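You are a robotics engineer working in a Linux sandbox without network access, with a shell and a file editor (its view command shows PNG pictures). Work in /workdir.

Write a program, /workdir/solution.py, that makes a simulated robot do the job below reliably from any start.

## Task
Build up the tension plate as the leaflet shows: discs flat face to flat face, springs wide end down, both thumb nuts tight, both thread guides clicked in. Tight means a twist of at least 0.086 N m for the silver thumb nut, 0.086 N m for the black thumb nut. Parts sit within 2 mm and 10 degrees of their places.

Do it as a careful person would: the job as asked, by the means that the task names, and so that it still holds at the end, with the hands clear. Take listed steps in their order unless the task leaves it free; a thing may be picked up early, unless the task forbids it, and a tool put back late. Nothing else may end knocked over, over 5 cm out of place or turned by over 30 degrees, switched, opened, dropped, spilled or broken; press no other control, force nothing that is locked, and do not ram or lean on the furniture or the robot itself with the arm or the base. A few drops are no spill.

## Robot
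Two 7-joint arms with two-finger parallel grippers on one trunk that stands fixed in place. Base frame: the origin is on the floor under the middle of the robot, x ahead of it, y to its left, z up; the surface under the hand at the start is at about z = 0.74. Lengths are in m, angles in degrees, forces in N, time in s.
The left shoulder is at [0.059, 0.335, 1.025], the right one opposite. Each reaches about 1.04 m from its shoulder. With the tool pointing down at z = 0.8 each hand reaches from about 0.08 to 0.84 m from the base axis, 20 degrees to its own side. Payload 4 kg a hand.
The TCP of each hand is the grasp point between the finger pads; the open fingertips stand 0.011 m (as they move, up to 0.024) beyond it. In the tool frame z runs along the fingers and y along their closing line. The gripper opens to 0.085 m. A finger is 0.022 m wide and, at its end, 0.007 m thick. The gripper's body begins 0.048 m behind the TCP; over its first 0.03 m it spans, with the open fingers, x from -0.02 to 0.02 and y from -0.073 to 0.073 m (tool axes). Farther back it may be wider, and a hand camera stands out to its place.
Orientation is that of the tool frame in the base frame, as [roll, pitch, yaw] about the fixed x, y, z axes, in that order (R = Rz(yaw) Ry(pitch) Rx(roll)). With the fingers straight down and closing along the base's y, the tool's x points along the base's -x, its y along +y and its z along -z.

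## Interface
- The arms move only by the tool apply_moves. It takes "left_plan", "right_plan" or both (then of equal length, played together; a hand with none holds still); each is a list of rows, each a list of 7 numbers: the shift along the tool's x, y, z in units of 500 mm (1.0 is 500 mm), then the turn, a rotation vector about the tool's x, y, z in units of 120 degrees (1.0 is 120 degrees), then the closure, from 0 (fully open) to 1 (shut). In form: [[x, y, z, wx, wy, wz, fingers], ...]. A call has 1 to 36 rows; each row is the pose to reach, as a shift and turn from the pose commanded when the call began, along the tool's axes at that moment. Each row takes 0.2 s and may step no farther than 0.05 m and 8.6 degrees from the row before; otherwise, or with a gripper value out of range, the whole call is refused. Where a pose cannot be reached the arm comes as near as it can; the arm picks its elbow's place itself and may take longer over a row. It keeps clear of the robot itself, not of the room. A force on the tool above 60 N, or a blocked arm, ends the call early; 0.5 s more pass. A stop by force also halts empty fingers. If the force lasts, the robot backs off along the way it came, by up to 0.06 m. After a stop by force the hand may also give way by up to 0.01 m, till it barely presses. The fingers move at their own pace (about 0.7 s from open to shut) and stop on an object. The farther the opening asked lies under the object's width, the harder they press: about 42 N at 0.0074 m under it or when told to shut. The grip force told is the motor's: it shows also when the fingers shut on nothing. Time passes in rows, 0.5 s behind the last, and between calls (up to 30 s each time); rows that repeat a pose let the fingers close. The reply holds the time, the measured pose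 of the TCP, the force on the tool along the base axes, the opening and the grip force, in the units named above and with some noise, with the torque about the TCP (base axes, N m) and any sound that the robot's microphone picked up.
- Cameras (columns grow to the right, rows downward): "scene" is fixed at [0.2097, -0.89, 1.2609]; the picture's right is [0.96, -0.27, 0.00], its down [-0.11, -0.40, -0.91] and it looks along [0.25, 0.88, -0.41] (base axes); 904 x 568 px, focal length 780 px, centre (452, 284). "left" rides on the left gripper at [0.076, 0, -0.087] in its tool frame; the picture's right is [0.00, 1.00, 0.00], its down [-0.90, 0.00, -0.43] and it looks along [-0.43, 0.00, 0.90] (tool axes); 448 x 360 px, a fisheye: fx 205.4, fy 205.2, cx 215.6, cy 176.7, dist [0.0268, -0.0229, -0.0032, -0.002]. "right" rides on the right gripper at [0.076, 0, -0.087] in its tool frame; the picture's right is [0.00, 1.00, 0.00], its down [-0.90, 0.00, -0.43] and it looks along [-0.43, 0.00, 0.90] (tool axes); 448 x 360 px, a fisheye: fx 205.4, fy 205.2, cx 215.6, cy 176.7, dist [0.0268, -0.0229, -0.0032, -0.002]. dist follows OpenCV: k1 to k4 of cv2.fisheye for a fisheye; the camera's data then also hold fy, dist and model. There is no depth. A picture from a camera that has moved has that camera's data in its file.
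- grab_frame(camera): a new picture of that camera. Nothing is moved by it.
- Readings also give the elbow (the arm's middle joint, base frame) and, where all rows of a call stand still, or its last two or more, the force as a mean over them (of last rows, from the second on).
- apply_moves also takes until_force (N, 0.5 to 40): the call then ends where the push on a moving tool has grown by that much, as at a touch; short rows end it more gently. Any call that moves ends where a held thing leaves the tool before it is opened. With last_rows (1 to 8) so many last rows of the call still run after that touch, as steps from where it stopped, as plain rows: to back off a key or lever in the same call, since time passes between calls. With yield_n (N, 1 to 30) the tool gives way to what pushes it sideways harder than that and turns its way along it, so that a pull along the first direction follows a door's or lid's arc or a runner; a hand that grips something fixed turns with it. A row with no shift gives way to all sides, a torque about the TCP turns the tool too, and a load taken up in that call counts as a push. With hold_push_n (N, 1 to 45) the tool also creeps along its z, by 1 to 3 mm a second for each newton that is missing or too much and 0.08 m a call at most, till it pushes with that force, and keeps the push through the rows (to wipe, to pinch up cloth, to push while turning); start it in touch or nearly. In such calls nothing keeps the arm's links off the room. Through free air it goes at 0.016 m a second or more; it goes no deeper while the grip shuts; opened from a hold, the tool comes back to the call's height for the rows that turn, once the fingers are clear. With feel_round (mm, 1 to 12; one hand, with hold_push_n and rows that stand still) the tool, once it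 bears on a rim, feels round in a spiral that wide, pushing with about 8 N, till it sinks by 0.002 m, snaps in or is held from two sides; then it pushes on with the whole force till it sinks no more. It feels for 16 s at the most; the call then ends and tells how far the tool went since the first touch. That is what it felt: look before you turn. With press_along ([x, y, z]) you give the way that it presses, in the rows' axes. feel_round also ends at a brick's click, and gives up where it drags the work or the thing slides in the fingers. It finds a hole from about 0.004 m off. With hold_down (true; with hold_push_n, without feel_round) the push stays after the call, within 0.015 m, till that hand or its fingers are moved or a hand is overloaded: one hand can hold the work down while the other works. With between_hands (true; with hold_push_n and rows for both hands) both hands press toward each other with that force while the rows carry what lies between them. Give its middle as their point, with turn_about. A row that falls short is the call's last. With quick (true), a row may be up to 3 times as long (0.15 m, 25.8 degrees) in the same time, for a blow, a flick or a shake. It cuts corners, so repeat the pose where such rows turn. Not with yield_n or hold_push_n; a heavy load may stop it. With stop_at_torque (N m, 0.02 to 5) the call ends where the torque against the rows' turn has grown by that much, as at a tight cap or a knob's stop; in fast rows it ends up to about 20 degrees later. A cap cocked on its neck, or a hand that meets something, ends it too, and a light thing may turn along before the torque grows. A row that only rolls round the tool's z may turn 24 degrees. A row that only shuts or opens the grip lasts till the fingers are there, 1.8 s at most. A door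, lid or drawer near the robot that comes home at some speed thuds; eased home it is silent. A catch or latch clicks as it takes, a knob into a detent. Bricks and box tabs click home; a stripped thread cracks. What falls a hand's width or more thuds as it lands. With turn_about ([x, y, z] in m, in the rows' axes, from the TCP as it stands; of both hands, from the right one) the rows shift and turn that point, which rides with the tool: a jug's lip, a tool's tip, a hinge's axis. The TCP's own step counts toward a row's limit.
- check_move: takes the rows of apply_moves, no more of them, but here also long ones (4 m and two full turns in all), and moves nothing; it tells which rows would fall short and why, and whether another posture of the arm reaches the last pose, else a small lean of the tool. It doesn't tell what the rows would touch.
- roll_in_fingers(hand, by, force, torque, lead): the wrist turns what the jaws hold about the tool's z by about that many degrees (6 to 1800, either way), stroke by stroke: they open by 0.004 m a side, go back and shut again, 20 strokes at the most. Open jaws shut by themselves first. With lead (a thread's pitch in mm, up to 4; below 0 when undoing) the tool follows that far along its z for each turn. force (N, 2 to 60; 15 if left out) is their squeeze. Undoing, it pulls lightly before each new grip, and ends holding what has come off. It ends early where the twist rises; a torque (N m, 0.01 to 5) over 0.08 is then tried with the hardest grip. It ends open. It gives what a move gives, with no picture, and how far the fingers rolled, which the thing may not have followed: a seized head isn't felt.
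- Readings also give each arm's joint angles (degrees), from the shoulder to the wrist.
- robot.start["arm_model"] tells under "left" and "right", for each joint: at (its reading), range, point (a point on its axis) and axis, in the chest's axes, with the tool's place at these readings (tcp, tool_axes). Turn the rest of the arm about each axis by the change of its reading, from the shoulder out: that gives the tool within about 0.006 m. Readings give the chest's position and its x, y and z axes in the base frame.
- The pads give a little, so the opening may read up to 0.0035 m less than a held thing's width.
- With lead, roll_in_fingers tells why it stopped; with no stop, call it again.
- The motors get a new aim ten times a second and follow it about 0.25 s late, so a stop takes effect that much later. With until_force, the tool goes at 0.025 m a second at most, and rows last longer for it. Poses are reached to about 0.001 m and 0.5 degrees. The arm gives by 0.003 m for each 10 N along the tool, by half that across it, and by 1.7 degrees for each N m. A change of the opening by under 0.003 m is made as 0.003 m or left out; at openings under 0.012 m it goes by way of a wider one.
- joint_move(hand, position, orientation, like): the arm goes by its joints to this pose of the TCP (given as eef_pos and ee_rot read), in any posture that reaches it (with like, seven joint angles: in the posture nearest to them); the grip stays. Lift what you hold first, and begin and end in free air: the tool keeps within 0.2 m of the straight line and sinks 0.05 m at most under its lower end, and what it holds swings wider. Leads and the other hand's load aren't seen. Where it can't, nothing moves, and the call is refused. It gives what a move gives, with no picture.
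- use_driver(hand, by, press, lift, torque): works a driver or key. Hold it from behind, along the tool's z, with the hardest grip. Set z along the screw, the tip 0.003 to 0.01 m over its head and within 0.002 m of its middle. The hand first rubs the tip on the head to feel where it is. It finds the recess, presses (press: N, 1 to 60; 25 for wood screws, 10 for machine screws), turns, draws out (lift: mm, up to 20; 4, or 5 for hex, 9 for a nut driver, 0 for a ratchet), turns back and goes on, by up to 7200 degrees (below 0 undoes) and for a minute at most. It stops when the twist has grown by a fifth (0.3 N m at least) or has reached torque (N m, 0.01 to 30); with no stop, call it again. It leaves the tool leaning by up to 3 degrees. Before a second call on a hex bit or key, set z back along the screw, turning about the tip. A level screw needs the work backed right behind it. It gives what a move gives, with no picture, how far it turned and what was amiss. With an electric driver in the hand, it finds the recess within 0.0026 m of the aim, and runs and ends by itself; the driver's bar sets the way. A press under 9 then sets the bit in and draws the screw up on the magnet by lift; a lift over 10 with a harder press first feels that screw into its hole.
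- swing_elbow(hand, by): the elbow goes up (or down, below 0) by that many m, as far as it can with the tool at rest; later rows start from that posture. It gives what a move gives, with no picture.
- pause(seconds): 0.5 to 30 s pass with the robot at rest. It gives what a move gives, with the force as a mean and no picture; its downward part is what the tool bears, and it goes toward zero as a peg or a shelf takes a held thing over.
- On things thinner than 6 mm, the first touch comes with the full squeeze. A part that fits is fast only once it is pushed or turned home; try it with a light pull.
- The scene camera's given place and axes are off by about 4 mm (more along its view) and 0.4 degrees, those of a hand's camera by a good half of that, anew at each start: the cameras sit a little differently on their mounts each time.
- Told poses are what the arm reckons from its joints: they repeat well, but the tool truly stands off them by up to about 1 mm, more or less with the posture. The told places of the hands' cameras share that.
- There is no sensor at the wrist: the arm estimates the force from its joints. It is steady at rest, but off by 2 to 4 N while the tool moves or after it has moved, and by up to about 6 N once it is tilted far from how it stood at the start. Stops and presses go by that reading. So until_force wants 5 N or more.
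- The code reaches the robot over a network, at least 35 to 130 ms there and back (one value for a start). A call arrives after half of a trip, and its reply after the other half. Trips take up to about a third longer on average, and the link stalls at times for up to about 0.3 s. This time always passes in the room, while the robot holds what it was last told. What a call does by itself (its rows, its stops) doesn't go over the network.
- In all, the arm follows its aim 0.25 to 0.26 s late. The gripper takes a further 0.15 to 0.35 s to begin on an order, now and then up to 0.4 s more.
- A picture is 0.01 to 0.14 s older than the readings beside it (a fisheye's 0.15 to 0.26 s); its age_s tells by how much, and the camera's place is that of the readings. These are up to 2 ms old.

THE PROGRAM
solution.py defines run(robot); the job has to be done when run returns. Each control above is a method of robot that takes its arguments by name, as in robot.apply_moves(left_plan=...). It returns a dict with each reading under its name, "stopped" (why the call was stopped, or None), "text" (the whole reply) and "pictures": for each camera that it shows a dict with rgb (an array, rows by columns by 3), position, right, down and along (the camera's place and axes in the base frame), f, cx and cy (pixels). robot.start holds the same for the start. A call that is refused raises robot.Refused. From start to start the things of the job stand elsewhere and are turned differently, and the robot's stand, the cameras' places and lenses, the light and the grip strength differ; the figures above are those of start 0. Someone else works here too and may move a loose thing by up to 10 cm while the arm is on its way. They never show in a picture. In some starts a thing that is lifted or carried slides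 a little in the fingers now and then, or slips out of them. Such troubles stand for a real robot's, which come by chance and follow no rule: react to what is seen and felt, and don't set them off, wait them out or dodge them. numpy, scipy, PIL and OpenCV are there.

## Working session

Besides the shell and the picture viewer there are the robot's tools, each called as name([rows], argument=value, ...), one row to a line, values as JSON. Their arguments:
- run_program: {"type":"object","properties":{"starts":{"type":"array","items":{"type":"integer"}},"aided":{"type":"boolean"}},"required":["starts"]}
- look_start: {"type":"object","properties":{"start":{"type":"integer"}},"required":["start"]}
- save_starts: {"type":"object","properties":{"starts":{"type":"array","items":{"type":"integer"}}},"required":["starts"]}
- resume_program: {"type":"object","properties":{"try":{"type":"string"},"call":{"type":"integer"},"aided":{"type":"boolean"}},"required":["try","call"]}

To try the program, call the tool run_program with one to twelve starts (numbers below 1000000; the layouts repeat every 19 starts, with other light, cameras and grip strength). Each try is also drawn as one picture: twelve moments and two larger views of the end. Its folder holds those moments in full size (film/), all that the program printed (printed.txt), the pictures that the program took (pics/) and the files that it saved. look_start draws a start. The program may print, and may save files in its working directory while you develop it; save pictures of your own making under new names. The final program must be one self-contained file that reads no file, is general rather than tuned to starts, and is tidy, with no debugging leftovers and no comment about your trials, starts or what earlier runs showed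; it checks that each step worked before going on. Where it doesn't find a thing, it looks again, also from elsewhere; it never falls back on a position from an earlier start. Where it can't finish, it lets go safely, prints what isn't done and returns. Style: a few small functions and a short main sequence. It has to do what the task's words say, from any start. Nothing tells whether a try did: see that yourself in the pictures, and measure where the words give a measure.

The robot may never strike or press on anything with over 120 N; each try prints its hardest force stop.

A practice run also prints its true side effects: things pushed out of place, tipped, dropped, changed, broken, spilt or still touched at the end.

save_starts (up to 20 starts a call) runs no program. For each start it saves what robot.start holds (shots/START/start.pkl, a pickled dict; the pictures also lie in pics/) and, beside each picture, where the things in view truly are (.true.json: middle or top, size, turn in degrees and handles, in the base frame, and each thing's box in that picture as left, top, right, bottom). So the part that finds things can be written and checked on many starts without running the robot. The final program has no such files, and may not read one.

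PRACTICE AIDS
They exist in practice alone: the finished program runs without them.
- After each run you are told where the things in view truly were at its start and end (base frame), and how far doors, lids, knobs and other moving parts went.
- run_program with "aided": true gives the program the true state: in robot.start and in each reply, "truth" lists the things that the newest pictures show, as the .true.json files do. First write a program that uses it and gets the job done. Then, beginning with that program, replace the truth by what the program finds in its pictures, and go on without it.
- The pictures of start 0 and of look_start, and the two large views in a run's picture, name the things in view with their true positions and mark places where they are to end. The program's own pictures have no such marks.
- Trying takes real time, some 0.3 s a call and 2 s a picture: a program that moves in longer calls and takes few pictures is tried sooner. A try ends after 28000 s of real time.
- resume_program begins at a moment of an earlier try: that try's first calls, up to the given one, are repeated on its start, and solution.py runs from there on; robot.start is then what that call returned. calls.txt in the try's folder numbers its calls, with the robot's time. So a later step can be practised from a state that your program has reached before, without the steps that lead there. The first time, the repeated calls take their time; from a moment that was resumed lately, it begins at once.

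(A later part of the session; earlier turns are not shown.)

```bash
cd /workdir; cat src/40_bench.py src/50_parts.py
```

```text
# ---------------------------------------------------------------- the plate, the boards and the leaflet

PLATE_TOP = 34.0
WALL = 210
LEAFLET_LEAN = about("y", 14)
PEGS = grid([-30], [84, 28, -28, -84], [22])


@dataclass
class Post:
    """A post or a hole on the plate's middle line, with the height of its mouth and its thread's pitch."""
    name: str
    y: float
    top: float
    pitch: float = 0.0


MAIN, PRE = Post("main post", -33, 82, 1.0), Post("pre-tension post", 33, 68, 0.8)
RIGHT_HOLE, LEFT_HOLE = Post("right hole", -82, PLATE_TOP), Post("left hole", 82, PLATE_TOP)


def contrast(views, images, frames, inside, outside):
    """For each frame (x, y, yaw): how much higher the images are at a pattern's inside points than outside."""
    angles = np.radians(frames[:, 2:])
    total = np.zeros(len(frames))
    for view, image in zip(views, images):
        means, shares = [], []
        for x, y, z in (inside.T, outside.T):
            points = np.stack([frames[:, :1] + x * np.cos(angles) - y * np.sin(angles),
                               frames[:, 1:2] + x * np.sin(angles) + y * np.cos(angles), z + 0 * angles], -1)
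            value, shown = np.moveaxis(view.sample(np.dstack([image * view.free, view.free]), points), -1, 0)
            means.append(value.sum(1) / (shown.sum(1) + 1e-6))
            shares.append(shown.mean(1))
        total += (means[0] - means[1]) * np.minimum(*shares)
    return total / len(views)


def fit_pattern(name, views, images, ranges, inside, outside):
    """The frame within the ranges of x, y and yaw where a pattern shows best, sought on ever finer grids."""
    frames, step = grid(*ranges), np.array([r[1] - r[0] for r in ranges], float)
    for _ in range(6):
        scores = np.concatenate([contrast(views, images, frames[i:i + 4000], inside, outside)
                                 for i in range(0, len(frames), 4000)])
        best, step = frames[scores.argmax()], step / 2
        frames = best + grid(*[range(-2, 3)] * 3) * step
    LOG(name, best, scores.max())
    if scores.max() < 0.1:
        raise Trouble(f"the {name} was not found")
    return Frame.flat(*best)


def darkness(view):
    return np.clip(-2 * view.tone[..., 0] - 0.6, 0, 1)


def find_plate(views):
    """The plate, by the dark ledge of its base between the light table and the light top."""
    along = np.linspace(-81, 81, 12)
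    around = np.vstack([grid([-51], along, [0]), grid([-24], along, [34]), grid([-42, -38, -34, -30], [-91, 91], [0])])
    return fit_pattern("plate", views, [darkness(v) for v in views],
                       (range(-140, 200, 4), range(-240, 240, 8), range(-10, 11, 5)), grid([-42, -37, -32], along, [8]), around)


def find_hole(view, place, reach):
    """The middle of the small dark hole near a place on the plate's top, or None."""
    steps = np.arange(-reach - 5, reach + 5, 0.25)
    points = (place + grid(steps, steps, [0])).reshape(len(steps), len(steps), 3)
    patch = view.sample(view.rgb, points).mean(2)
    around = cv2.resize(ndimage.median_filter(patch[::4, ::4], 11), patch.shape)
    inner = np.linalg.norm(points - place, axis=-1) < reach
    centre = points[inner][(blur(patch, 5) / (around + 1))[inner].argmin()]
    for _ in range(3):
        distance = np.linalg.norm(points - centre, axis=-1)
        rim = (distance > 3.8) & (distance < 5)
        level = np.median(patch[rim])
        weight = np.clip(0.85 * level - patch, 0, None) * (distance < 3.8) + 1e-9 * (distance < 1)
        centre = np.average(points.reshape(-1, 3), 0, weight.ravel())
    clean = patch[rim].std() < 0.12 * level and patch[distance < 1].mean() < 0.7 * level
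    return centre if clean and view.shows(points[rim]).all() else None


def fit_mount(hand, views, reach, table=None):
    """Sets the camera's mount and the hand's frame of the plate so that all views agree on the plate's two holes."""
    found = [(view, hole, find_hole(view, hole, reach)) for view in views for hole in grid([0], [RIGHT_HOLE.y, LEFT_HOLE.y], [PLATE_TOP])]
    found = [(view, hole, view.project(centre)) for view, hole, centre in found if centre is not None]
    if len(found) < 6:
        raise Trouble("the plate's holes were not seen well enough")

    def errors(x):
        hand.mount, hand.plate = x[:6], Frame.flat(*x[6:])
        for view in views:
            view.remount(hand.mount, hand.plate)
        return np.concatenate([view.project(hole) - pixel for view, hole, pixel in found]
                              + [x[:3] / 20, x[3:6] / 2, [2 * (x[9] - (table or x[9]))]])
    start = np.r_[hand.mount, hand.plate.origin[:2], 0, hand.plate.origin[2]]
    e = errors(optimize.least_squares(errors, start, loss="soft_l1", f_scale=0.3).x)
    LOG("calib", hand.name, len(found), hand.mount, hand.plate.origin, hand.plate.axes[1, 0] * 57.3, e[:-7].std())
    hand.take_up()


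def calibrate(hand):
    """Looks at the plate from all sides and touches its top, to learn where it is for this arm; gives the views."""
    hand.other.park()
    views = []
    for x, y, z, yaw, tilt in ((-40, 0, 140, 0, 0), (-10, 45, 115, 0, 0), (-10, -45, 115, 0, 0), (0, 0, 125, 0, 25),
                               (-60, 0, 120, 45, 0), (-60, 0, 130, 135, 0), (-60, 0, 125, 180, 0), (-40, 0, 125, 180, -25),
                               (-30, 0, 130, 90, 0)):
        hand.follow([Pose(np.array([x, y * hand.side, z], float), yaw * hand.side, tilt)])
        views.append(hand.look())
    fit_mount(hand, views, 9)
    touch = Pose(UP * (PLATE_TOP + fingertip(0)), 90 * hand.side)
    hand.opening = 0
    hand.go(touch.moved(UP * 70), touch.moved(UP * 8))
    hand.lower(touch.moved(UP * -8))
    table = hand.plate.origin[2] + hand.tool.origin[2] - touch.place[2]
    hand.go(touch.moved(UP * 80))
    hand.fingers(FULL_OPEN)
    fit_mount(hand, views, 3, table if abs(table - hand.plate.origin[2]) < 3 else None)
    return views


def find_board(views, side):
    """A peg board, by the outline of its warm wood."""
    def outline(x, y):
        return np.vstack([grid([-x, x], np.linspace(-100, 100, 9), [10]), grid(np.linspace(-48, 48, 5), [-y, y], [10])])
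    wood = [np.clip(5 * (v.tone[..., 1] - v.tone[..., 2]) - 0.6, 0, 1) for v in views]
    return fit_pattern("peg board", views, wood, (range(-200, 130, 10), side * np.arange(60, 480, 12), range(-48, 49, 8)),
                       np.vstack([outline(56, 108), outline(50, 102)]), np.vstack([outline(60, 112), outline(66, 118)]))


def find_leaflet(views):
    """The foot of the leaning leaflet, by the two dark bars of its view from above."""
    def on_sheet(ups, alongs):
        return grid([0], alongs, ups) @ LEAFLET_LEAN.T
    bars = np.linspace(-163, -41, 8)
    paper = np.vstack([on_sheet([10, 34, 64, 89], bars), on_sheet([18, 21, 24, 74, 78, 81] * 2, [-174, -30])])
    return fit_pattern("leaflet", views, [darkness(v) for v in views],
                       (range(50, 130, 4), range(-130, 130, 8), range(-12, 13, 3)), on_sheet([18, 24, 74, 81], bars), paper)


class Bench:
    """The things on the table that a hand has to keep clear of."""

    def __init__(self, boards, leaflet):
        self.parts = []
        self.top = Box((-28, -97, 26), (28, 97, PLATE_TOP))
        self.floors = [Box((-45, -85, -9), (45, 85, 8)), Box((-18, -60, -9), (18, 60, PLATE_TOP))]
        self.floors += [Box((-58, -110, -9), (58, 110, 10), board) for board in boards]
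        self.leaflet = Box((-1, -213, -99), (200, 213, 310), Frame(leaflet.origin, leaflet.axes @ LEAFLET_LEAN))
        self.pegs = np.vstack([board.outer(PEGS) for board in boards])
        self.pillars = [(0, post.y, 4.5, post.top) for post in (MAIN, PRE)]
        self.pillars += [(x, y, 7, 26) for x, y, _ in [*self.pegs, *(board.outer([30, -28, 0]) for board in boards)]]
        self.relief = np.zeros((800, 1400), np.float32)
        for box in self.floors:
            corners = box.frame.outer((np.array(box.high) - 2.5) * [[1, 1, 0], [1, -1, 0], [-1, -1, 0], [-1, 1, 0]])
            cv2.fillPoly(self.relief, [np.int32(corners[:, 1::-1] + [700.5, 400.5])], box.high[2])
        for x, y, _ in self.pegs:
            cv2.circle(self.relief, (round(y) + 700, round(x) + 400), 5, 20, -1)

    def height(self, points):
        """The height of what bears a thing at these points, leaving out the plate's overhanging top."""
        return self.relief[(points[..., 0] + 400.5).astype(int).clip(0, 799), (points[..., 1] + 700.5).astype(int).clip(0, 1399)]

    def hides(self, points, eye):
        return np.any([box.hides(points, eye) for box in (self.top, self.leaflet, *self.floors)], 0)

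    def gap(self, points, but=None):
        """How far each point is from the nearest thing, leaving out what stands at one place."""
        pillars = np.array(self.pillars + [part.pillar for part in self.parts])
        if but is not None:
            pillars = pillars[np.linalg.norm(pillars[:, :2] - but[:2], axis=1) > 7]
        aside = np.linalg.norm(points[:, None, :2] - pillars[:, :2], axis=2) - pillars[:, 2]
        return np.min([points[:, 2], WALL - points[:, 0], np.maximum(aside, points[:, 2:] - pillars[:, 3]).min(1),
                       *(box.gap(points) for box in (self.top, self.leaflet, *self.floors))], 0)


# ---------------------------------------------------------------- the parts and how they look

def ring(radius, height):
    angles = np.linspace(0, 2 * np.pi, max(8, round(2.5 * radius)), endpoint=False)
    return np.column_stack([radius * np.cos(angles), radius * np.sin(angles), np.full(len(angles), height)])


class Kind:
    """A round part, by the corners (radius, height) of its section and its tone against the table with a tolerance.

    The pads take it at the height of its waist, with their tips at best this deep beyond it.
    """

    def __init__(self, name, section, tone, spread, waist, depth):
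        self.name, self.tone, self.spread, self.depth = name, tone, spread, depth
        self.width, self.height = np.max(section, 0) * [2, 1]
        self.size = max(self.width, self.height)
        self.corners, self.waist = np.array(section) - [0, self.height / 2], waist - self.height / 2
        self.two_ended = set(map(tuple, self.corners)) != set(map(tuple, self.corners * [1, -1]))
        self.sides = np.roll(self.corners, -1, 0) - self.corners
        before = np.roll(self.sides, 1, 0)
        sharp = before[:, 0] * self.sides[:, 1] > before[:, 1] * self.sides[:, 0]
        self.rims = np.vstack([ring(*corner) for corner in self.corners[sharp] if corner[0]])
        self.body = cv2.erode(cv2.fillPoly(np.zeros((400, 200), np.uint8), [np.int32(self.corners * 10 + [0, 200])], 1), None)

    def holds(self, points):
        return lookup(self.body, np.stack([np.hypot(points[..., 0], points[..., 1]) * 10, points[..., 2] * 10 + 200], -1)) > 0

    def outline(self, toward):
        """As seen from a direction in its xz plane: points on its edges, their directions, and how well each shows."""
        points, ways = [self.rims], [unit(np.cross(UP, self.rims))]
        for start, side in zip(self.corners, self.sides):
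            cosine, count = side[0] * toward[2] / (side[1] * toward[0] + 1e-9), int(abs(side[1]) / 2.5)
            for sign in (-1, 1) if count and start[0] and abs(cosine) < 1 else ():
                spokes = np.array([[cosine, sign * np.sqrt(1 - cosine ** 2), 0], UP])
                points.append((start + (np.arange(count)[:, None] + 0.5) / count * side) @ spokes)
                ways.append(np.tile(unit(side @ spokes), (count, 1)))
        points, ways = np.vstack(points), np.vstack(ways)
        hidden = self.holds(points[:, None] + np.arange(0.5, 30, 0.5)[:, None] * toward).any(1)
        return points, ways, ~hidden * np.linalg.norm(np.cross(ways, toward), axis=1)

    def skin(self, view):
        """Points spread over the face that it shows along a frame's z."""
        across = np.linspace(-0.5, 0.5, 13) * self.size
        rays = (grid(across, across, np.arange(20, -20, -0.25)) @ view.T).reshape(169, -1, 3)
        inside = self.holds(rays)
        hits = rays[np.arange(169), inside.argmax(1)][inside.any(1)]
        return 0.85 * hits[np.linspace(0, len(hits) - 1, 16).astype(int)]

    @cached_property
    def looks(self):
        """Tables of its outline and skin for every fifth degree between its axis and the line of sight."""
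        views = [about("y", angle + 0.01) for angle in range(0, 181, 5)]
        outlines = [self.outline(view @ UP) for view in views]
        keep = min(max((weights > 0).sum() for *_, weights in outlines), min(len(weights) for *_, weights in outlines))
        rows = [[a[np.argsort(-outline[2])[:keep]] for a in outline] + [self.skin(view)] for outline, view in zip(outlines, views)]
        return [np.array(column, np.float32) for column in zip(*rows)]


def washer(bore, radius, height):
    return [(bore, 0), (radius, 0), (radius, height), (bore, height)]


def dish(bore, flat, radius):
    return [(bore, 0), (flat, 0), (radius, 3.6), (flat - 0.5, 1.4), (bore, 1.4)]


def cone(foot, head, height):
    return [(0, 0), (foot, 0), (head, height), (0, height)]


def nut(bore, boss, radius):
    return [(bore, 0), (boss, 0), (boss, 3), (radius, 3), (radius, 17), (bore, 17)]


BLUE, RED = ((-0.85, -0.4, 0.5), (0.3, 0.12, 0.12)), ((-1, 1.05, -0.05), (0.3, 0.2, 0.12))
WHITE, BRASS = ((-0.15, 0.01, -0.01), (0.25, 0.05, 0.05)), ((-0.7, 0.2, -0.75), (0.3, 0.1, 0.2))
STEEL, WIRE = ((-0.25, -0.03, 0.03), (0.25, 0.06, 0.06)), ((-0.95, -0.02, 0.04), (0.25, 0.08, 0.08))
BLACK = (-1.25, -0.02, 0.04), (0.25, 0.06, 0.06)

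SPACER = Kind("blue spacer barrel", washer(3.4, 12, 10), *BLUE, 5, 3.5)
GUIDE = Kind("thread guide", [(0, 0), (2, 0), (2, 8), (6.5, 8), (6.5, 10.8), (4, 12.5), (6.5, 14.2), (6.5, 26), (0, 26)],
             *WHITE, 20, 5)
RED_FELT = Kind("red felt washer", washer(3.4, 10, 5), *RED, 2.5, 4.5)
WHITE_FELT = Kind("white felt washer", washer(2.9, 7.5, 5), *WHITE, 2.5, 4.5)
LARGE_DISC = Kind("large tension disc", dish(3.4, 12.2, 15), *STEEL, 3.6, 4.5)
SMALL_DISC = Kind("small tension disc", dish(2.9, 9.2, 11.3), *STEEL, 3.6, 4.5)
LARGE_SEAT = Kind("large spring seat", washer(3.4, 10, 5), *BRASS, 2.5, 4.5)
SMALL_SEAT = Kind("small spring seat", washer(2.9, 7.5, 5), *BRASS, 2.5, 4.5)
LARGE_SPRING = Kind("large beehive spring", cone(9.2, 5.4, 18), *WIRE, 4, 3)
SMALL_SPRING = Kind("small beehive spring", cone(7.2, 4.5, 14), *WIRE, 4, 3)
BLACK_NUT = Kind("black thumb nut", nut(3, 8.5, 13.6), *BLACK, 10, 7)
SILVER_NUT = Kind("silver thumb nut", nut(2.5, 6.5, 10.5), *STEEL, 10, 7)
NUTS = [BLACK_NUT, SILVER_NUT]
ON_PEGS = [RED_FELT, LARGE_SEAT, SMALL_SEAT, LARGE_DISC, SMALL_DISC, WHITE_FELT]
SEARCH_ORDER = ON_PEGS + [SPACER, BLACK_NUT, LARGE_SPRING, SMALL_SPRING, SILVER_NUT, GUIDE]


@dataclass(eq=False)
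class Part:
    """A part as it was seen: its middle, the way from its foot to its head, and how well the pictures bore it out."""
    kind: Kind
    centre: np.ndarray
    axis: np.ndarray
    score: float = 0.0

    @property
    def rims(self):
        return self.centre + self.kind.rims @ basis(self.axis)

    @cached_property
    def pillar(self):
        """An upright cylinder round it: x, y, radius and top."""
        return (*self.centre[:2], np.linalg.norm((self.rims - self.centre)[:, :2], axis=1).max() + 1, self.rims[:, 2].max())

    def overlaps(self, other):
        return np.linalg.norm((self.centre - other.centre)[:2]) < 0.42 * (self.kind.size + other.kind.size)

    def into(self, frame):
        return replace(self, centre=frame.inner(self.centre), axis=self.axis @ frame.axes)

    def out_of(self, frame):
        return replace(self, centre=frame.outer(self.centre), axis=frame.axes @ self.axis)


def basis(axes, toward=(0.8, 0.6, 0.01)):
    """For each axis, the rows x, y, z of a frame with z along it and x as near as may be to a direction."""
    side = unit(np.cross(axes, toward))
    return np.stack([np.cross(side, axes), side, axes], -2)


def match(kind, views, bench, centres, axes, tone_weight=0.04):
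    """How well the pictures show a kind in poses: for each of the axes, a row of centres that lie close together."""
    middle, edge, tone, total, seen = centres.mean(1), 0, 0, 20, 1e-6
    for view in views:
        toward = unit(view.eye - middle)
        row = np.round(np.degrees(np.arccos(dot(toward, axes).clip(-1, 1))) / 5).astype(int)
        points, ways, weights, skin = (table[row] for table in kind.looks)
        frames = basis(axes, toward)
        points, skin = middle[:, None] + points @ frames, middle[:, None] + skin @ frames
        shown = weights * view.shows(points) * ~bench.hides(points, view.eye)
        pixels = view.project(points)
        u, v = np.moveaxis(unit(view.project(points + 0.1 * ways @ frames) - pixels), -1, 0)
        normals = np.float32(np.stack([v * v - u * u, -2 * u * v], -1) * shown[..., None])
        shifts = np.float32(view.project(centres) - view.project(middle)[:, None])[:, :, None]
        edge += np.einsum("nskc,nkc->ns", lookup(view.edges, np.float32(2 * pixels + 0.5)[:, None] + 2 * shifts), normals) / 1000
        total += (0.7 * shown + 0.3 * weights).sum(1, keepdims=True)
        shown = np.float32(view.shows(skin) & ~bench.hides(skin, view.eye))
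        tone += np.einsum("nskc,nk->nsc", lookup(view.tone, np.float32(view.project(skin))[:, None] + shifts), shown)
        seen += shown.sum(1)[:, None, None]
    DEBUG[:] = edge / total, tone / seen
    return edge / total - tone_weight * (((tone / seen - kind.tone) / kind.spread) ** 2).sum(-1)


def best_pose(kind, scores, centres, axes):
    n, s = np.unravel_index(scores.argmax(), scores.shape)
    part = Part(kind, centres[n, s], axes[n], scores[n, s])
    part.edge, part.tone = DEBUG[0][n, s], DEBUG[1][n, s]
    return part


def resting(kind, bench, places, axes):
    """For each axis, the centres of a kind that is set down at the places."""
    rims = np.float32(kind.rims[::2] @ basis(axes))[:, None]
    lift = (bench.height(rims + np.float32(places)[:, None]) - rims[..., 2]).max(-1)
    on_plate = (np.abs(places[:, :2]) < bench.top.high[:2]).all(1)
    return places * [1, 1, 0] + np.where(on_plate, PLATE_TOP - rims[..., 2].min(-1), lift)[..., None] * UP


def directions(tilts, step):
    return np.array([about("z", yaw) @ about("y", tilt) @ UP for tilt in tilts
                     for yaw in np.linspace(0, 360, max(1, round(360 / step * np.sin(np.radians(tilt)))), endpoint=False)])


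def refine(part, views, bench, turns, rounds):
    """The best pose near a part's; its axis may turn in none, one or both of heading and tilt."""
    for level in range(rounds):
        spin = np.array([UP, unit(np.cross(UP, part.axis))])
        steps = grid(*[(-1, 0, 1) if k < turns else (0,) for k in range(2)]) * 7 / 1.5 ** level
        axes = Rotation.from_rotvec(steps @ spin, degrees=True).apply(part.axis)
        centres = resting(part.kind, bench, part.centre + grid(range(-2, 3), range(-2, 3), [0]) * 0.7 / 1.8 ** level, axes)
        part = best_pose(part.kind, match(part.kind, views, bench, centres, axes), centres, axes)
    return part


def fit_part(kind, views, bench, near, reach, axes, turns, rounds, seeds=1):
    """The best pose of a kind at rest near a place, refined from the most promising of the axes."""
    shifts = grid(*[np.arange(-(reach // 1.5), reach // 1.5 + 1) * 1.5] * 2, [0])
    centres = resting(kind, bench, near + shifts[np.linalg.norm(shifts, axis=1) <= reach], axes)
    scores = match(kind, views, bench, centres, axes)
    starts = [Part(kind, centres[n, scores[n].argmax()], axes[n], scores[n].max()) for n in np.argsort(-scores.max(1))[:seeds]]
    return max((refine(part, views, bench, turns, rounds) for part in starts), key=lambda part: part.score)


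def fit_usual(kind, views, bench, near, reach, rounds):
    """A guide on its side, anything else standing."""
    if kind is GUIDE:
        return fit_part(kind, views, bench, near, reach, directions([90], 15), 1, rounds, rounds + 1)
    return fit_part(kind, views, bench, near, reach, np.array([UP, -UP][:1 + kind.two_ended]), 0, rounds, 2)


def fit_any(kind, views, bench, near, reach):
    """As it usually lies, unless the pictures clearly show it otherwise."""
    usual = fit_usual(kind, views, bench, near, reach, 5)
    other = fit_part(kind, views, bench, near, reach, directions(range(0, 181 if kind.two_ended else 91, 18), 20), 2, 4, 6)
    usual.other = other
    return other if other.score > usual.score + 0.04 and abs(other.axis[2] - usual.axis[2]) > 0.015 else usual


def busy_spots(views, bench):
    """Places where edges of many directions meet, as they do at a part but not along a border."""
    places, total, weight = grid(np.arange(-214, WALL - 6, 2), np.arange(-580, 580, 2), [10]), 0, 1e-3
    for view in views:
        edges = cv2.resize(view.edges, None, fx=0.5, fy=0.5, interpolation=cv2.INTER_AREA) * view.free[..., None] / 1000
        strength = np.clip(np.linalg.norm(edges, axis=2) - 0.2, 0, None)
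        mixed = blur(strength, 5) - np.linalg.norm(blur(unit(edges) * strength[..., None], 5), axis=2)
        share = unit(view.eye - places)[:, 2] ** 6
        near = share > 0.05
        share[~near] = 0
        share[near] *= view.shows(places[near]) & ~bench.leaflet.hides(places[near], view.eye)
        weight = weight + share
        share[near] *= view.sample(mixed, places[near])
        total = total + share
    busy, spots = total / weight, []
    places, busy = places[busy > 0.14], busy[busy > 0.14]
    while len(places):
        spots.append(places[busy.argmax()])
        far = np.linalg.norm(places - spots[-1], axis=1) > 13
        places, busy = places[far], busy[far]
    return spots


def best_views(views, bench, place):
    clear = [view for view in views if view.shows(place) and not bench.hides(place + 4 * UP, view.eye)]
    return sorted(clear, key=lambda view: np.linalg.norm(view.eye - place))[:4]


def distinct(parts):
    """The parts, best first, without those that overlap a better one."""
    kept = []
    for part in sorted(parts, key=lambda part: -part.score):
        if not any(map(part.overlaps, kept)):
            kept.append(part)
    return kept


def sightings(kind, views, bench, spots, reach):
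    """Where among the spots the pictures may show a kind, best first."""
    seen = [(spot, best_views(views, bench, spot)) for spot in spots]
    rough = distinct(fit_usual(kind, near, bench, spot, reach, 0) for spot, near in seen if near)
    seen = [(part.centre, best_views(views, bench, part.centre) or views) for part in rough[:8] if part.score > 0]
    return distinct(fit_usual(kind, near, bench, spot, 4, 3) for spot, near in seen)


DEBUG = [0, 0]
```

```bash
cd /workdir; cat src/60_grips.py src/70_moves.py src/80_job.py
```

```text
# ---------------------------------------------------------------- room for the hand, close looks and grips

LAYING_TILTS = -62, 30


def shell(low, high, spacing):
    """Points all over the outside of a block."""
    points = grid(*[np.linspace(a, b, int(np.ceil((b - a) / spacing)) + 1) for a, b in zip(low, high)])
    return points[(np.isclose(points, low) | np.isclose(points, high)).any(1)]


@cache
def hand_points(inner, outer):
    """Points on the hand in its tool frame, with the fingers anywhere between two openings."""
    tip, a, b = fingertip(inner), inner / 2, outer / 2
    finger = np.vstack([shell((-10, a, tip - 1), (10, b + 7, tip), 5), shell((-11, a, tip - 30), (11, b + 8.5, tip - 2), 6),
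                        shell((-14, b, tip - 45), (14, b + 22, tip - 30), 12),
                        shell((-20, b, tip - 65), (20, min(b + 40, 75), tip - 45), 20),
                        shell((-20, 0, -85), (20, min(b + 56, 76), tip - 65), 20)])
    barrel = [ring(10, 0)[::2] * (4.3 if z > -250 else 6) + UP * z for z in range(-82, -380, -25)]
    return np.vstack([finger, finger * [1, -1, 1], *barrel, shell((-56, -21, -128), (-38, 21, -82), 20),
                      shell((40, -16, -120), (100, 16, -81), 16), shell((38, -48, -163), (71, 48, -135), 20)])


def room(bench, pose, inner, outer, but=None):
    """The least gap between the hand in a pose and the things around it."""
    return bench.gap(pose.frame.outer(hand_points(round(inner), round(outer))), but).min()


def travel(hand, bench, pose, opening):
    """Takes the empty hand to a pose with an opening, straight where there is room; tells whether it got there."""
    openings = sorted([hand.opening, opening])
    straight = all(room(bench, p, *openings) > 6 for p in [hand.pose] + line(hand.pose, pose, 12))
    corners = [pose] if straight else detour(hand.pose, pose)
    if not straight and opening != hand.opening:
        hand.go(corners[0])
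    hand.opening = opening
    return hand.follow(corners)


def lookouts(hand, bench, place):
    """Poses with room from which the camera has a place in its picture, each with the way to the camera and its worth."""
    spots = place + np.vstack([ring(8, 0), ring(3, 4)])
    for yaw, (ahead, aside), back in product((90, 45, 135, 180, 0, 225), ((76, 0), (30, 65), (30, -65), (0, 0), (110, 0)), (0, 50)):
        poses = (Pose(place * [1, 1, 0] + about("z", yaw * hand.side) @ [ahead, aside, height] - [back, 0, 0], yaw * hand.side)
                 for height in (50, 75, 110, 150))
        pose = next((pose for pose in poses if room(bench, pose, FULL_OPEN, FULL_OPEN) > 12), None)
        if pose:
            eye = pose.frame.outer(CAMERA)
            x, y, z = unit((place - eye) @ pose.frame.axes)
            if -0.6 < x < 0.35 and abs(y) < 0.6:
                worth = np.mean(~bench.hides(spots, eye)) ** 2 / np.linalg.norm(eye - place) * (1 - abs(yaw - 90) / 500)
                yield pose, unit(eye - place), worth


def look_closely(hand, bench, place):
    """Four views of a place: near, unhidden and from different sides."""
    options, chosen = list(lookouts(hand, bench, place)), []
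    for _ in range(4 if options else 0):
        chosen.append(max(options, key=lambda o: o[2] * min([np.linalg.norm(o[1] - other[1]) + 0.1 for other in chosen] + [0.55])))
    views = []
    hand.other.park()
    for pose, *_ in sorted(chosen, key=lambda option: abs(option[0].yaw - 45 * hand.side)):
        travel(hand, bench, pose, FULL_OPEN)
        views.append(hand.look())
    return views


@dataclass
class Grip:
    """How to take a part: the pose, the width it has there, the opening to come with, and the way out and in."""
    pose: Pose
    width: float
    opening: float
    way: np.ndarray


def way_out(bench, part, pose, width, opening):
    """A direction along which the hand has room to come in and to leave with the part, or None."""
    least = min(bench.gap(part.rims, part.centre).min(), 1) - 0.3
    slants = [(0, 0), (0.4, 0), (-0.4, 0), (0, 0.4), (0, -0.4), (0.9, 0), (-0.9, 0)]
    for way in [-pose.frame.axes[:, 2]] + [unit(np.array([*slant, 1])) for slant in slants]:
        shifts = [way * 4, way * 8, way * 13, way * 25, way * 25 + UP * 25, way * 25 + UP * 70]
        if all(bench.gap(part.rims + shift, part.centre).min() > least and
               room(bench, pose.moved(shift), width, opening, part.centre) > 1 for shift in shifts):
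            return way


def grips(hand, bench, part, options):
    """The grips with room for the hand, best first, from options (cost, angles, offset and depth in the pads)."""
    kind, reached = part.kind, {}
    for _, angles, offset, depth, play in sorted((cost + 1.5 * (7 - play), *rest, play)
                                                 for cost, *rest in options for play in (7, 4, 2.5)):
        axes = Pose(None, *angles).frame.axes
        width, waist = (kind.height, 0) if abs(axes[:, 1] @ part.axis) > 0.7 else (kind.width, kind.waist)
        middle = part.centre + waist * part.axis
        pose = Pose(middle - axes @ [offset, 0, fingertip(width) - depth], *angles)
        opening = 2 * (np.abs((part.rims - middle) @ axes[:, 1]).max() + play)
        if reached.get(angles, True) and room(bench, pose, width, opening + play, part.centre) > 0.7:
            way = way_out(bench, part, pose, width, opening + play)
            if way is not None:
                reached[angles] = hand.reaches(detour(hand.pose, pose.moved(25 * way)) + [pose])
                if reached[angles]:
                    yield Grip(pose, width, opening, way)


def overview(hand):
    """Views of the table on this hand's side."""
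    views, stations = [], [Pose(np.array([x, y * hand.side, 150.0]), 90 * hand.side)
                           for x, row in ((10, 1), (-130, -1)) for y in (-40, 100, 240, 380, 500)[::row]]
    hand.other.park()
    hand.follow(detour(hand.pose, stations[0]))
    hand.opening = FULL_OPEN
    for pose in stations:
        hand.follow([pose])
        views.append(hand.look())
    return views


def straight_options(hand, part, offsets):
    """Ways to take a standing part from straight above."""
    depths = np.arange(part.kind.depth, 0.9, -0.7)
    return [(abs(yaw - 90) / 20 + 2 * abs(offset) + 3 * (depths[0] - depth), (yaw * hand.side, 0), offset, depth)
            for yaw, offset, depth in product(range(0, 271, 15), offsets, depths)]


def heading(axis):
    return np.degrees(np.arctan2(axis[1], axis[0]))


def guide_options(hand, part):
    """Ways to take a lying guide so that a quarter turn of the hand, camera up, stands it on its pin."""
    yaw = hand.side * (((heading(part.axis) + 180) * hand.side + 20) % 360 - 20)
    return [(abs(tilt - 25), (yaw, tilt), offset, depth) for tilt, offset, depth in ((25, 2, 2.2), (33, 4, 2.2), (42, 6, 2.5))]


def standing_tilt(kind, axis, sense):
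    """The tilt at which a hand would hold a part the right way up, given its axis in the tool's frame."""
    x, _, z = axis * (sense if kind.two_ended else -np.sign(axis[2]) or 1)
    return -np.degrees(np.arctan2(x, -z))


def any_options(hand, part, sense):
    """Ways to take a part that lies badly; better those that leave the least to do once it is set down."""
    options = []
    for angles in product(hand.side * np.arange(0, 281, 10), range(-50, 41, 10), (0, -12, 12, -24, 24)):
        (yaw, tilt, lean), axis = angles, part.axis @ Pose(None, *angles).frame.axes
        askew = np.degrees(np.arcsin(min(abs(axis[1]), 1)))
        if 22 < askew < 72:
            continue
        cost = min(askew, 90 - askew) + 12 * (askew > 45) + 0.25 * abs(tilt) + 0.6 * abs(lean) + abs(yaw - 110 * hand.side) / 30
        if part.kind is not GUIDE:
            wanted = standing_tilt(part.kind, axis, sense) if askew < 45 else 100
            cost += 0.8 * abs(wanted - np.clip(wanted, *LAYING_TILTS)) + 0.1 * abs(wanted)
        options += [(cost + 1.5 * abs(offset) + 12 * (1 - share), angles, offset, share * part.kind.depth)
                    for offset, share in product((0, -4, 4, -7, 7), (1, 0.7, 0.35))]
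    return options


# ---------------------------------------------------------------- taking parts and fitting them

@dataclass(eq=False)
class Step:
    """A kind of part, the height at which its middle is to end, where, and whether head up (1) or head down (-1)."""
    kind: Kind
    height: float
    post: Post
    sense: int = 1

    @property
    def place(self):
        return np.array([0, self.post.y, self.height], float)

    def __str__(self):
        return f"{'lower ' * (self.sense < 0)}{self.kind.name} at the {self.post.name}"


STEPS = [Step(SPACER, 39, MAIN), Step(GUIDE, 39, RIGHT_HOLE), Step(GUIDE, 39, LEFT_HOLE),
         Step(WHITE_FELT, 36.5, PRE), Step(RED_FELT, 46.5, MAIN),
         Step(LARGE_DISC, 48.5, MAIN, -1), Step(SMALL_DISC, 38.5, PRE, -1), Step(SMALL_DISC, 43, PRE), Step(LARGE_DISC, 53, MAIN),
         Step(LARGE_SEAT, 55, MAIN), Step(SMALL_SEAT, 45, PRE), Step(SMALL_SPRING, 54.5, PRE), Step(LARGE_SPRING, 66.5, MAIN),
         Step(BLACK_NUT, 83.5, MAIN), Step(SILVER_NUT, 69.5, PRE)]


def fitting_options(hand, part, step):
    """Ways to take a part from which it can be fitted at once."""
    if part.kind is GUIDE:
        return guide_options(hand, part) if abs(part.axis[2]) < 0.3 and hand.side * step.post.y > 0 else []
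    upright = part.axis[2] * step.sense if part.kind.two_ended else abs(part.axis[2])
    return straight_options(hand, part, (0,) if part.kind in NUTS else (0, -2.5, 2.5)) if upright > 0.99 else []


def pick(hand, bench, part, grip):
    """Takes the part and lifts it clear."""
    above = grip.pose.moved(25 * grip.way)
    if not travel(hand, bench, above, grip.opening):
        raise Trouble(f"the {part.kind.name} was not reached")
    if not hand.lower(grip.pose):
        hand.follow([above])
        raise Trouble(f"the fingers met something beside the {part.kind.name}")
    hand.fingers(0)
    LOG("width", hand.width, grip.width)
    if not grip.width - 4 < hand.width < grip.width + 1.5:
        hand.fingers(grip.opening)
        hand.follow([above])
        raise Trouble(f"the fingers did not close on the {part.kind.name}")
    held = part.into(grip.pose.frame)
    ends = abs(held.axis[1]) > 0.7
    hand.held = replace(held, centre=held.centre * [1, 0, 1], axis=unit(held.axis * ([0, 1, 0] if ends else [1, 0, 1])))
    bench.parts = [other for other in bench.parts if not other.overlaps(part)]
    hand.go(above, step=8)


def carrying(hand, centre, yaw, tilt):
    """The pose that brings the middle of the held part to a place."""
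    if not hand.held:
        raise Trouble(f"the {hand.name} hand lost its part")
    return Pose(centre - Pose(np.zeros(3), yaw, tilt).frame.outer(hand.held.centre), yaw, tilt)


def release(hand, play=4):
    """Opens the fingers a little and draws them back."""
    hand.fingers(hand.width + 2 * play)
    hand.held = None
    back = hand.pose.moved(-30 * hand.pose.frame.axes[:, 2])
    hand.go(back, back.moved(UP * 20), step=15)


def free_places(bench):
    """Places on the table with room all round, those in front of the plate's middle first."""
    places = sorted(grid(range(-170, 41, 10), range(-300, 301, 10), [0]), key=lambda p: np.hypot(p[0] + 100, 1.5 * p[1]))
    around = np.vstack([ring(radius, 4) for radius in (1, 15, 32)])[::3]
    return (place for place in places if bench.gap(place + around).min() > 3.9)


def set_down(hand, bench, step):
    """Lays the held part on a free place, as nearly as can be the way that the step wants it."""
    held, width = hand.held, hand.width
    tilt = 0 if held.kind is GUIDE else np.clip(standing_tilt(held.kind, held.axis, step.sense), *LAYING_TILTS)

    def awkward(yaw):
        lying = heading(Pose(None, yaw, tilt).frame.axes @ held.axis)
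        return abs(yaw - 90 * hand.side) + 3 * (held.kind is GUIDE) * max(abs((lying - 110 * np.sign(step.post.y)) % 360 - 180), 50)
    for place, yaw in product(islice(free_places(bench), 0, 80, 4), sorted(hand.side * np.arange(0, 271, 15), key=awkward)[:7]):
        pose = carrying(hand, place, yaw, tilt)
        fingers = pose.frame.outer(hand_points(round(width), round(width) + 8))
        pose = pose.moved(UP * max(0.2 - held.out_of(pose.frame).rims[:, 2].min(), 1 - fingers[:, 2].min()))
        way = detour(hand.pose, pose.moved(UP * 10))
        if room(bench, pose, width, width + 12) > 0.5 and hand.reaches(way + [pose]):
            hand.go(*way)
            hand.lower(pose)
            laid = held.out_of(hand.tool)
            release(hand)
            bench.parts.append(replace(laid, score=1))
            return
    raise Trouble(f"no free place was found for the {held.kind.name}")


def bring_over(hand, bench, step):
    """Carries the held part upright to just over its post or hole; gives the pose in which its foot is level with the mouth."""
    tilt, mouth = standing_tilt(step.kind, hand.held.axis, step.sense), np.array([0, step.post.y, step.post.top + step.kind.height / 2])
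    poses = [carrying(hand, mouth, yaw * hand.side, tilt) for yaw in (90, 105, 120, 135, 150, 165, 180)]
    level = max(poses, key=lambda pose: min(room(bench, pose.moved(UP * -8), hand.width, hand.width + 10, mouth), 2)
                + min(bench.leaflet.gap(pose.frame.outer(hand_points(10, 40))).min(), 15))
    hand.go(*detour(hand.pose, level.moved(UP * 30)))
    hand.go(level.moved(UP * 4), step=10)
    KEEP("held", (STEPS.index(step), hand.held.centre, hand.held.axis, hand.tool.origin, hand.tool.axes), [hand.look()])
    return level


def sink(hand, step, level, depth, least):
    """Lowers the held part that far, feeling round wherever it catches before the least depth."""
    for _ in range(4):
        hand.lower(replace(hand.pose, place=np.r_[hand.pose.place[:2], level.place[2] - depth]), 8)
        LOG("sunk", level.place[2] - hand.tool.origin[2], "of", depth)
        if hand.held and level.place[2] - hand.tool.origin[2] < least:
            hand.play([hand.pose] * 3, hold_push_n=6, feel_round=3, press_along=list(-UP @ hand.aim.axes))
            LOG("felt", level.place[2] - hand.tool.origin[2], hand.tool.origin[:2] - level.place[:2])
        if not hand.held:
            raise Trouble(f"the {step.kind.name} slipped out of the fingers")
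        if level.place[2] - hand.tool.origin[2] >= least:
            return
    raise Trouble(f"the {step} did not go on")


def fit_ring(hand, bench, step):
    level = bring_over(hand, bench, step)
    beyond = fingertip(step.kind.width) - hand.held.centre[2] - step.kind.height / 2
    depth = step.post.top - step.height + step.kind.height / 2 - max(beyond + 1.5, 0.5)
    sink(hand, step, level, depth, min(depth - 2, 19))
    release(hand)


def fit_guide(hand, bench, step):
    sink(hand, step, bring_over(hand, bench, step), 7, 4)
    release(hand, 5.5)
    click_in(hand, bench, step)


def click_in(hand, bench, step):
    """Presses the standing guide home with the shut fingertips."""
    home = Pose(step.place + UP * (GUIDE.height / 2 + fingertip(0)), 90 * hand.side)
    travel(hand, bench, home.moved(UP * 45), 0)
    for force in (20, 30):
        hand.go(home.moved(UP * 12))
        hand.follow([home.moved(UP * -12)], 2, until_force=force)
        proud = hand.tool.origin[2] - home.place[2]
        LOG("proud", proud, "snap" in hand.reply["text"])
        if proud < 0.6:
            break
    hand.go(home.moved(UP * 50))
    if not -2 < proud < 0.9:
        raise Trouble(f"the {step} did not click in")


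def fit_nut(hand, bench, step):
    sink(hand, step, bring_over(hand, bench, step), 4, 0.7)
    hand.held = None
    tighten(hand, step)


def tighten(hand, step):
    """Runs the nut between the fingers down its post till it takes well over the twist that is asked."""
    start = hand.tool.origin[2]
    for _ in range(7):
        stopped = hand.call("roll_in_fingers", by=1800, lead=step.post.pitch, torque=0.2, force=25)["stopped"]
        LOG("nut", start - hand.tool.origin[2], hand.tool.origin)
        hand.opening = hand.width
        if stopped:
            break
        hand.go(replace(hand.pose, place=np.r_[0, step.post.y, hand.pose.place[2]]))
    release(hand, 0)
    if "torque asked for" not in (stopped or ""):
        raise Trouble(f"the {step} did not come tight")


def look_at_post(hand, bench, step):
    """Low views of a post from three sides."""
    views = []
    for yaw in (10, 35, 60):
        poses = (Pose(np.array([0, step.post.y, height]) - about("z", yaw * hand.side) @ [back, 0, 0], yaw * hand.side, 30)
                 for height, back in ((85, 25), (100, 25), (120, 20)))
        pose = next((pose for pose in poses if room(bench, pose, FULL_OPEN, FULL_OPEN) > 8), None)
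        if pose and travel(hand, bench, pose, FULL_OPEN):
            views.append(hand.look())
    return views


# ---------------------------------------------------------------- the job

class Job:
    """The two hands, what is known of the bench, and the steps that are left."""

    def __init__(self, robot):
        self.hands = right, left = [Hand(robot, name) for name in SIDES]
        right.other, left.other = left, right
        self.todo, self.spare, self.bench = list(STEPS), [], None

    def hands_for(self, place):
        """The hands that work at a place, the nearer first."""
        return sorted((hand for hand in self.hands if hand.side * place[1] > -150), key=lambda hand: -hand.side * place[1])

    def get_to_know(self):
        """Finds the plate, the boards, the leaflet and the parts."""
        for hand in self.hands:
            hand.set_posture(260)
            hand.play([hand.pose] * 2)
        rough = find_plate([hand.look() for hand in self.hands])
        for hand in self.hands:
            hand.plate = Frame(hand.plate.outer(rough.origin), rough.axes)
            hand.take_up()
        close, wide, boards = [], [], []
        for hand in self.hands:
            close.append(calibrate(hand))
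            wide.append(overview(hand))
            boards.append(find_board(wide[-1], hand.side))
        self.bench = Bench(boards, find_leaflet([views[k] for views in close for k in (1, 2, 3, 8)]))
        KEEP("bench", (boards, self.bench.leaflet), sum(wide + close, []))
        self.take_stock(sum(wide + close, []))

    def take_stock(self, views):
        """Notes the likeliest places of the parts that are still loose, and spare ones."""
        bench, wanted = self.bench, [step.kind for step in self.todo]
        fitted = [Part(step.kind, step.place, UP) for step in STEPS if step not in self.todo]
        spots, bench.parts, self.spare = busy_spots(views, bench), [], []
        for kind in sorted(set(wanted), key=SEARCH_ORDER.index):
            count = wanted.count(kind)
            found = sightings(kind, views, bench, bench.pegs, 3) if kind in ON_PEGS else []
            if sum(part.score > 0.4 for part in found) < count:
                found = distinct(found + sightings(kind, views, bench, spots, 8))
            found = [part for part in found if not any(map(part.overlaps, bench.parts + fitted))]
            bench.parts += found[:count]
            self.spare += found[count:]
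            for part in found[:count]:
                spots = [s for s in spots if part.score < 0.4 or np.linalg.norm((s - part.centre)[:2]) > kind.width / 2 + 6]
            LOG("stock", kind.name, *(f"{p.centre} {p.axis[2]:.0f} {p.score:.2f} |" for p in found[:4]))

    def look_again(self):
        views = [view for hand in self.hands for view in overview(hand)]
        KEEP("again", None, views)
        self.take_stock(views)

    def inspect(self, guess):
        """The part as it lies at a guessed place, from a close look."""
        views = look_closely(self.hands_for(guess.centre)[0], self.bench, guess.centre)
        part = fit_any(guess.kind, views, self.bench, guess.centre, 7) if views else guess
        LOG("inspect", guess.kind.name, guess.centre, f"{guess.score:.2f} ->", part.centre, part.axis, f"{part.score:.2f}")
        KEEP("close", (guess.kind.name, guess.centre, part.centre, part.axis, part.score), views)
        return part

    def locate(self, step):
        """The part for a step, as it lies now."""
        def rank(part):
            return part.score + 0.3 * (part.axis[2] * step.sense > 0.9) + 0.3 * (part.centre[1] * step.post.y > 0)
        for _ in range(3):
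            likely = sorted((part for part in self.bench.parts if part.kind is step.kind), key=rank, reverse=True)
            least, seen = 0.6 * max((part.score for part in likely), default=1), []
            for guess in likely + [part for part in self.spare if part.kind is step.kind and part.score > least][:4]:
                seen.append(self.inspect(guess))
                if seen[-1].score > 0.36:
                    break
            part = max(seen, key=lambda part: part.score, default=None)
            if part and part.score > 0.26:
                self.bench.parts = [other for other in self.bench.parts if not other.overlaps(part)] + [part]
                return part
            self.look_again()
        raise Trouble(f"the {step.kind.name} was not found")

    def take(self, part, options):
        """Picks the part up in the best of the ways that options gives for a hand; gives that hand, or None."""
        for hand in self.hands_for(part.centre):
            for grip in grips(hand, self.bench, part, options(hand)):
                LOG("grip", hand.name, grip)
                pick(hand, self.bench, part, grip)
                return hand

    def fetch(self, step):
        """Takes the part for a step in the grip that it is fitted with, first laying it down anew where it lies badly."""
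        for _ in range(4):
            part = self.locate(step)
            if hand := self.take(part, lambda hand: fitting_options(hand, part, step)):
                return hand
            LOG("restage")
            if not (hand := self.take(part, lambda hand: any_options(hand, part, step.sense))):
                raise Trouble(f"there is no room to take the {step.kind.name}")
            set_down(hand, self.bench, step)
        raise Trouble(f"the {step.kind.name} could not be stood up")

    def do(self, step):
        hand = self.fetch(step)
        fit = fit_guide if step.kind is GUIDE else fit_nut if step.kind in NUTS else fit_ring
        fit(hand, self.bench, step)
        self.bench.pillars.append(Part(step.kind, step.place, UP * step.sense).pillar)
        KEEP("post", STEPS.index(step), look_at_post(hand, self.bench, step))

    def work(self):
        self.get_to_know()
        failures = 0
        while self.todo:
            LOG("=====", self.todo[0])
            try:
                self.do(self.todo[0])
                self.todo.pop(0)
                failures = 0
            except Trouble as trouble:
                LOG("TROUBLE", trouble)
                failures += 1
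                if failures > 2:
                    raise
                self.let_go()
                self.look_again()

    def let_go(self):
        """Lays down what a hand still holds."""
        for hand in self.hands:
            if hand.held:
                set_down(hand, self.bench, self.todo[0])


def run(robot):
    job = Job(robot)
    try:
        job.work()
    except (Trouble, robot.Refused) as trouble:
        print(f"Stopped, because {trouble}. Not done:", "; ".join(map(str, job.todo[:2])))
        job.let_go()
    for hand in job.hands:
        hand.park()
```

```bash
cd /workdir; cat tools.py; cat t10.py; cat t13.py; cat t14.py; ls runs | tail -40; du -sh runs; df -h /workdir
```

```text
from lib import *
import lib,pickle,glob,sys,time
def load(n):
    f=sorted(glob.glob(f'runs/00[567]_start{n}/data.pkl'))[-1]; d=pickle.load(open(f,'rb'))
    for h in SIDES:
        o,yaw=d[h]['plate']; F=d[h]['plate']=Frame(o*1000,about('z',yaw)); m=d[h]['mount']=np.r_[d[h]['mount'][:3]*1000,np.degrees(d[h]['mount'][3:])]
        for k in('cal','survey'): d[h][k]=[View(p,t,m,F) for p,t,_ in d[h][k]]
    o=d['left']['plate'].origin; T=d['T']=Frame(np.array([round((o[0]+20)/50)*50-20,round(o[1]/50)*50,740.]),np.eye(3))
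    seen=[]
    for t in d['truth']:
        t['c']=T.inner(np.array(t['centre'])*1000)
        if not any(u['name']==t['name'] and np.linalg.norm(u['c']-t['c'])<5 for u in seen): seen.append(t)
    d['truth']=seen; d['views']=d['right']['survey']+d['left']['survey']; d['cal']=d['right']['cal']+d['left']['cal']
    return d
def ortho(v,c,w,h,z,res):
    P=grid(np.arange(c[0]+h,c[0]-h,-res),np.arange(c[1]+w,c[1]-w,-res),[z]).reshape(len(np.arange(c[0]+h,c[0]-h,-res)),-1,3)
    return v.sample(v.rgb,P),P
def mosaic(V,c=(-40,0),w=560,h=200,z=5,res=1.25):
    best=None
    for v in V:
        im,P=ortho(v,c,w,h,z,res); d=P-v.eye; s=-d[...,2]/(d**2).sum(-1)*v.shows(P)
        if best is None: best=s;out=im
        else: k=s>best; out[k]=im[k]; best=np.maximum(best,s)
    return out
def save(f,im): cv2.imwrite(f,np.clip(im,0,255).astype(np.uint8)[:,:,::-1])
def tile(ims,n):
    H=max(i.shape[0] for i in ims);W=max(i.shape[1] for i in ims)
    ims=[np.pad(i,((0,H-i.shape[0]),(0,W-i.shape[1]),(0,0))) for i in ims]; ims+= [ims[0]*0]*(-len(ims)%n)
    return np.vstack([np.hstack(ims[i:i+n]) for i in range(0,len(ims),n)])
def label(im,t):
    im=np.ascontiguousarray(np.clip(im,0,255).astype(np.uint8)); cv2.putText(im,str(t),(4,16),0,.5,(255,0,0),1); return im
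def crop(v,P,r=30,k=5):
    u=v.project(np.array(P,float)); M=np.array([[1/k,0,u[0]-r],[0,1/k,u[1]-r]])
    return cv2.warpAffine(v.rgb,M,(int(2*r*k),int(2*r*k)),flags=cv2.INTER_CUBIC|cv2.WARP_INVERSE_MAP),lambda Q:((v.project(np.asarray(Q))-u+r)*k)
def zoom(v,box=(165,170,265,270),k=3):
    x0,y0,x1,y1=box; return cv2.resize(v.rgb[y0:y1,x0:x1],None,fx=k,fy=k,interpolation=cv2.INTER_CUBIC)
KINDS=[k for k in vars(lib).values() if isinstance(k,Kind)]
KIND={k.name:k for k in KINDS}
def scene(n):
    d=load(n); f=f'cache/bench{n}.pkl'; lib.LOG=lambda *a:None
    try: b=pickle.load(open(f,'rb'))
    except Exception:
        b=[find_board(d[h]['survey'],s) for h,s in SIDES.items()],find_leaflet([d[h]['cal'][k] for h in SIDES for k in (1,2,3,5)]); pickle.dump(b,open(f,'wb'))
    d['bench']=Bench(*b); d['parts']=[t for t in d['truth'] if t['name'] in KIND]; return d
def nearest(V,p,bench,k=4):
    p=np.array(p,float); return sorted((v for v in V if v.shows(p) and not bench.hides(p,v.eye)),key=lambda v:np.linalg.norm(v.eye-p))[:k]
def draw(v,part,r=24,k=3,txt=''):
    im,P=crop(v,part.centre,r,k); im=label(im,txt); t=unit(v.eye-part.centre); i=int(round(np.degrees(np.arccos(np.clip(t@part.axis,-1,1)))/5))
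    p,_,w,_=(a[i] for a in part.kind.looks)
    for u in P(part.centre+p[w>0]@basis(part.axis,t)): cv2.circle(im,(int(round(u[0])),int(round(u[1]))),0,(255,0,255),-1)
    return im
def kept(run,tag):
    for f in sorted(glob.glob(f'runs/{run}/k*_{tag}.pkl')):
        d=pickle.load(open(f,'rb')); V=[]
        for p,t,e,a in d['views']:
            v=View(p,t,np.zeros(6),Frame.flat(0,0,0)); v.eye,v.axes=e,a; V.append(v)
        d['views']=V; d['file']=f; yield d
def run_bench(run):
    b,l=pickle.load(open(glob.glob(f'runs/{run}/k*_bench.pkl')[0],'rb'))['info']
    return Bench([Frame(*x) for x in b],Frame(l[0],l[1]@(about('y',-20) if run<'016' else LEAFLET_LEAN.T)))
def run_origin(run):
    import re
    x=[l for l in open(f'runs/{run}/log.txt') if l.startswith('calib left')][-1]; o=np.array(re.findall(r'\[([^\]]*)\]',x)[1].split(),float)
    return np.array([round((o[0]+20)/50)*50-20,round(o[1]/50)*50,740.])
from tools import *
for n in map(int,sys.argv[1:]):
    d=scene(n); B=d['bench']; V=d['views']+d['cal']; t0=time.time()
    spots=busy_spots(V,B); spots=[s for s in spots if np.linalg.norm(B.pegs[:,:2]-s[:2],axis=1).min()>18]
    t1=time.time(); out=[]
    for k in (SPACER,BLACK_NUT,LARGE_SPRING,SMALL_SPRING,SILVER_NUT,GUIDE):
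        S=sightings(k,V,B,spots,8); T=[t for t in d['parts'] if t['name']==k.name]
        txt=' '.join(('*' if any(np.linalg.norm(t['c'][:2]-p.centre[:2])<9 for t in T) else '')+f'{p.score:.2f}' for p in S[:4])
        out.append(k.name.split()[0][:3]+k.name.split()[-1][:3]+f'({len(T)}) '+txt)
        for p in S[:1]:
            if p.score>.45: spots=[s for s in spots if np.linalg.norm(s[:2]-p.centre[:2])>k.width/2+6]
    print(n,len(spots),f'{t1-t0:.0f}+{time.time()-t1:.0f}s',' | '.join(out),flush=True)
from tools import *
class Fake:
    def __init__(s,side): s.side=side; s.pose=Pose(np.array([-100,0,150.]),90*side)
    def reaches(s,c): return -12<c[-1].yaw*s.side<290
for n in map(int,sys.argv[1:]):
    d=scene(n); B=d['bench']; P=[Part(KIND[k],c,a,s) for k,c,a,s,*_ in pickle.load(open(f'cache/parts{n}.pkl','rb'))]; B.parts=P
    for p in P:
        h=Fake(1 if p.centre[1]>0 else -1); t=time.time(); sense=-1 if p.axis[2]<-.9 else 1
        L=len(list(lookouts(h,B,p.centre)))
        g=next(grips(h,B,p,fitting_options(h,p,Step(p.kind,0,Post('',h.side,0,0),sense))),None); tag='direct'
        if not g: g=next(grips(h,B,p,any_options(h,p,sense)),None); tag='ANY'
        if tag=='ANY' or L<10 or g.opening<g.width+13:
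            print(n,p.kind.name,p.centre,p.axis,'looks',L,tag,g and (g.pose.place,int(g.pose.yaw),int(g.pose.tilt),g.pose.lean,round(g.width),round(g.opening),g.way),f'{time.time()-t:.1f}s',flush=True)
from tools import *
import collections
def onpost(step,V,B,zs):
    k=step.kind; best=None
    centres=np.array([step.place*[1,1,0]+grid([-.6,0,.6],[-.6,0,.6],[z]) for z in zs]); axes=np.tile(UP*step.sense,(len(zs),1))
    return best_pose(k,match(k,V,B,centres,axes),centres,axes)
R=collections.defaultdict(list)
for run in ('012_start1','013_start0','013_start4','013_start18','013_start9','013_start17','013_start3'):
    B=run_bench(run)
    for d in kept(run,'post'):
        s=STEPS[d['info']]; V=d['views']
        p=onpost(s,V,B,s.height+np.arange(-1.5,1.6,.5)); q=onpost(s,V,B,s.height+np.arange(3,s.post.top+10-s.height,1)) 
        R[d['info'],'there'].append(f'{p.score:.2f}@{p.centre[2]-s.height:+.1f}/{q.score:.2f}')
        nxt=[t for t in STEPS[d['info']+1:] if t.post is s.post]
        if nxt: t=nxt[0]; p=onpost(t,V,B,t.height+np.arange(-1.5,1.6,.5)); R[STEPS.index(t),'absent'].append(f'{p.score:.2f}')
for k in sorted(R): print(k,STEPS[k[0]].kind.name,' '.join(R[k]))
006_start2
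006_start3
006_start4
006_start6
006_start7
006_start8
006_start9
007_start10
007_start11
007_start12
007_start13
007_start14
007_start15
007_start16
007_start17
008_start1
009_start1
010_start1
011_start1
012_start1
013_start0
013_start10
013_start11
013_start15
013_start17
013_start18
013_start3
013_start4
013_start5
013_start9
014_start18
015_start1
016_start10
016_start11
016_start15
016_start17
016_start18
016_start3
016_start5
016_start9
3.1G	runs
Filesystem      Size  Used Avail Use% Mounted on
/dev/vda        252G  4.6G   77G   6% /
```

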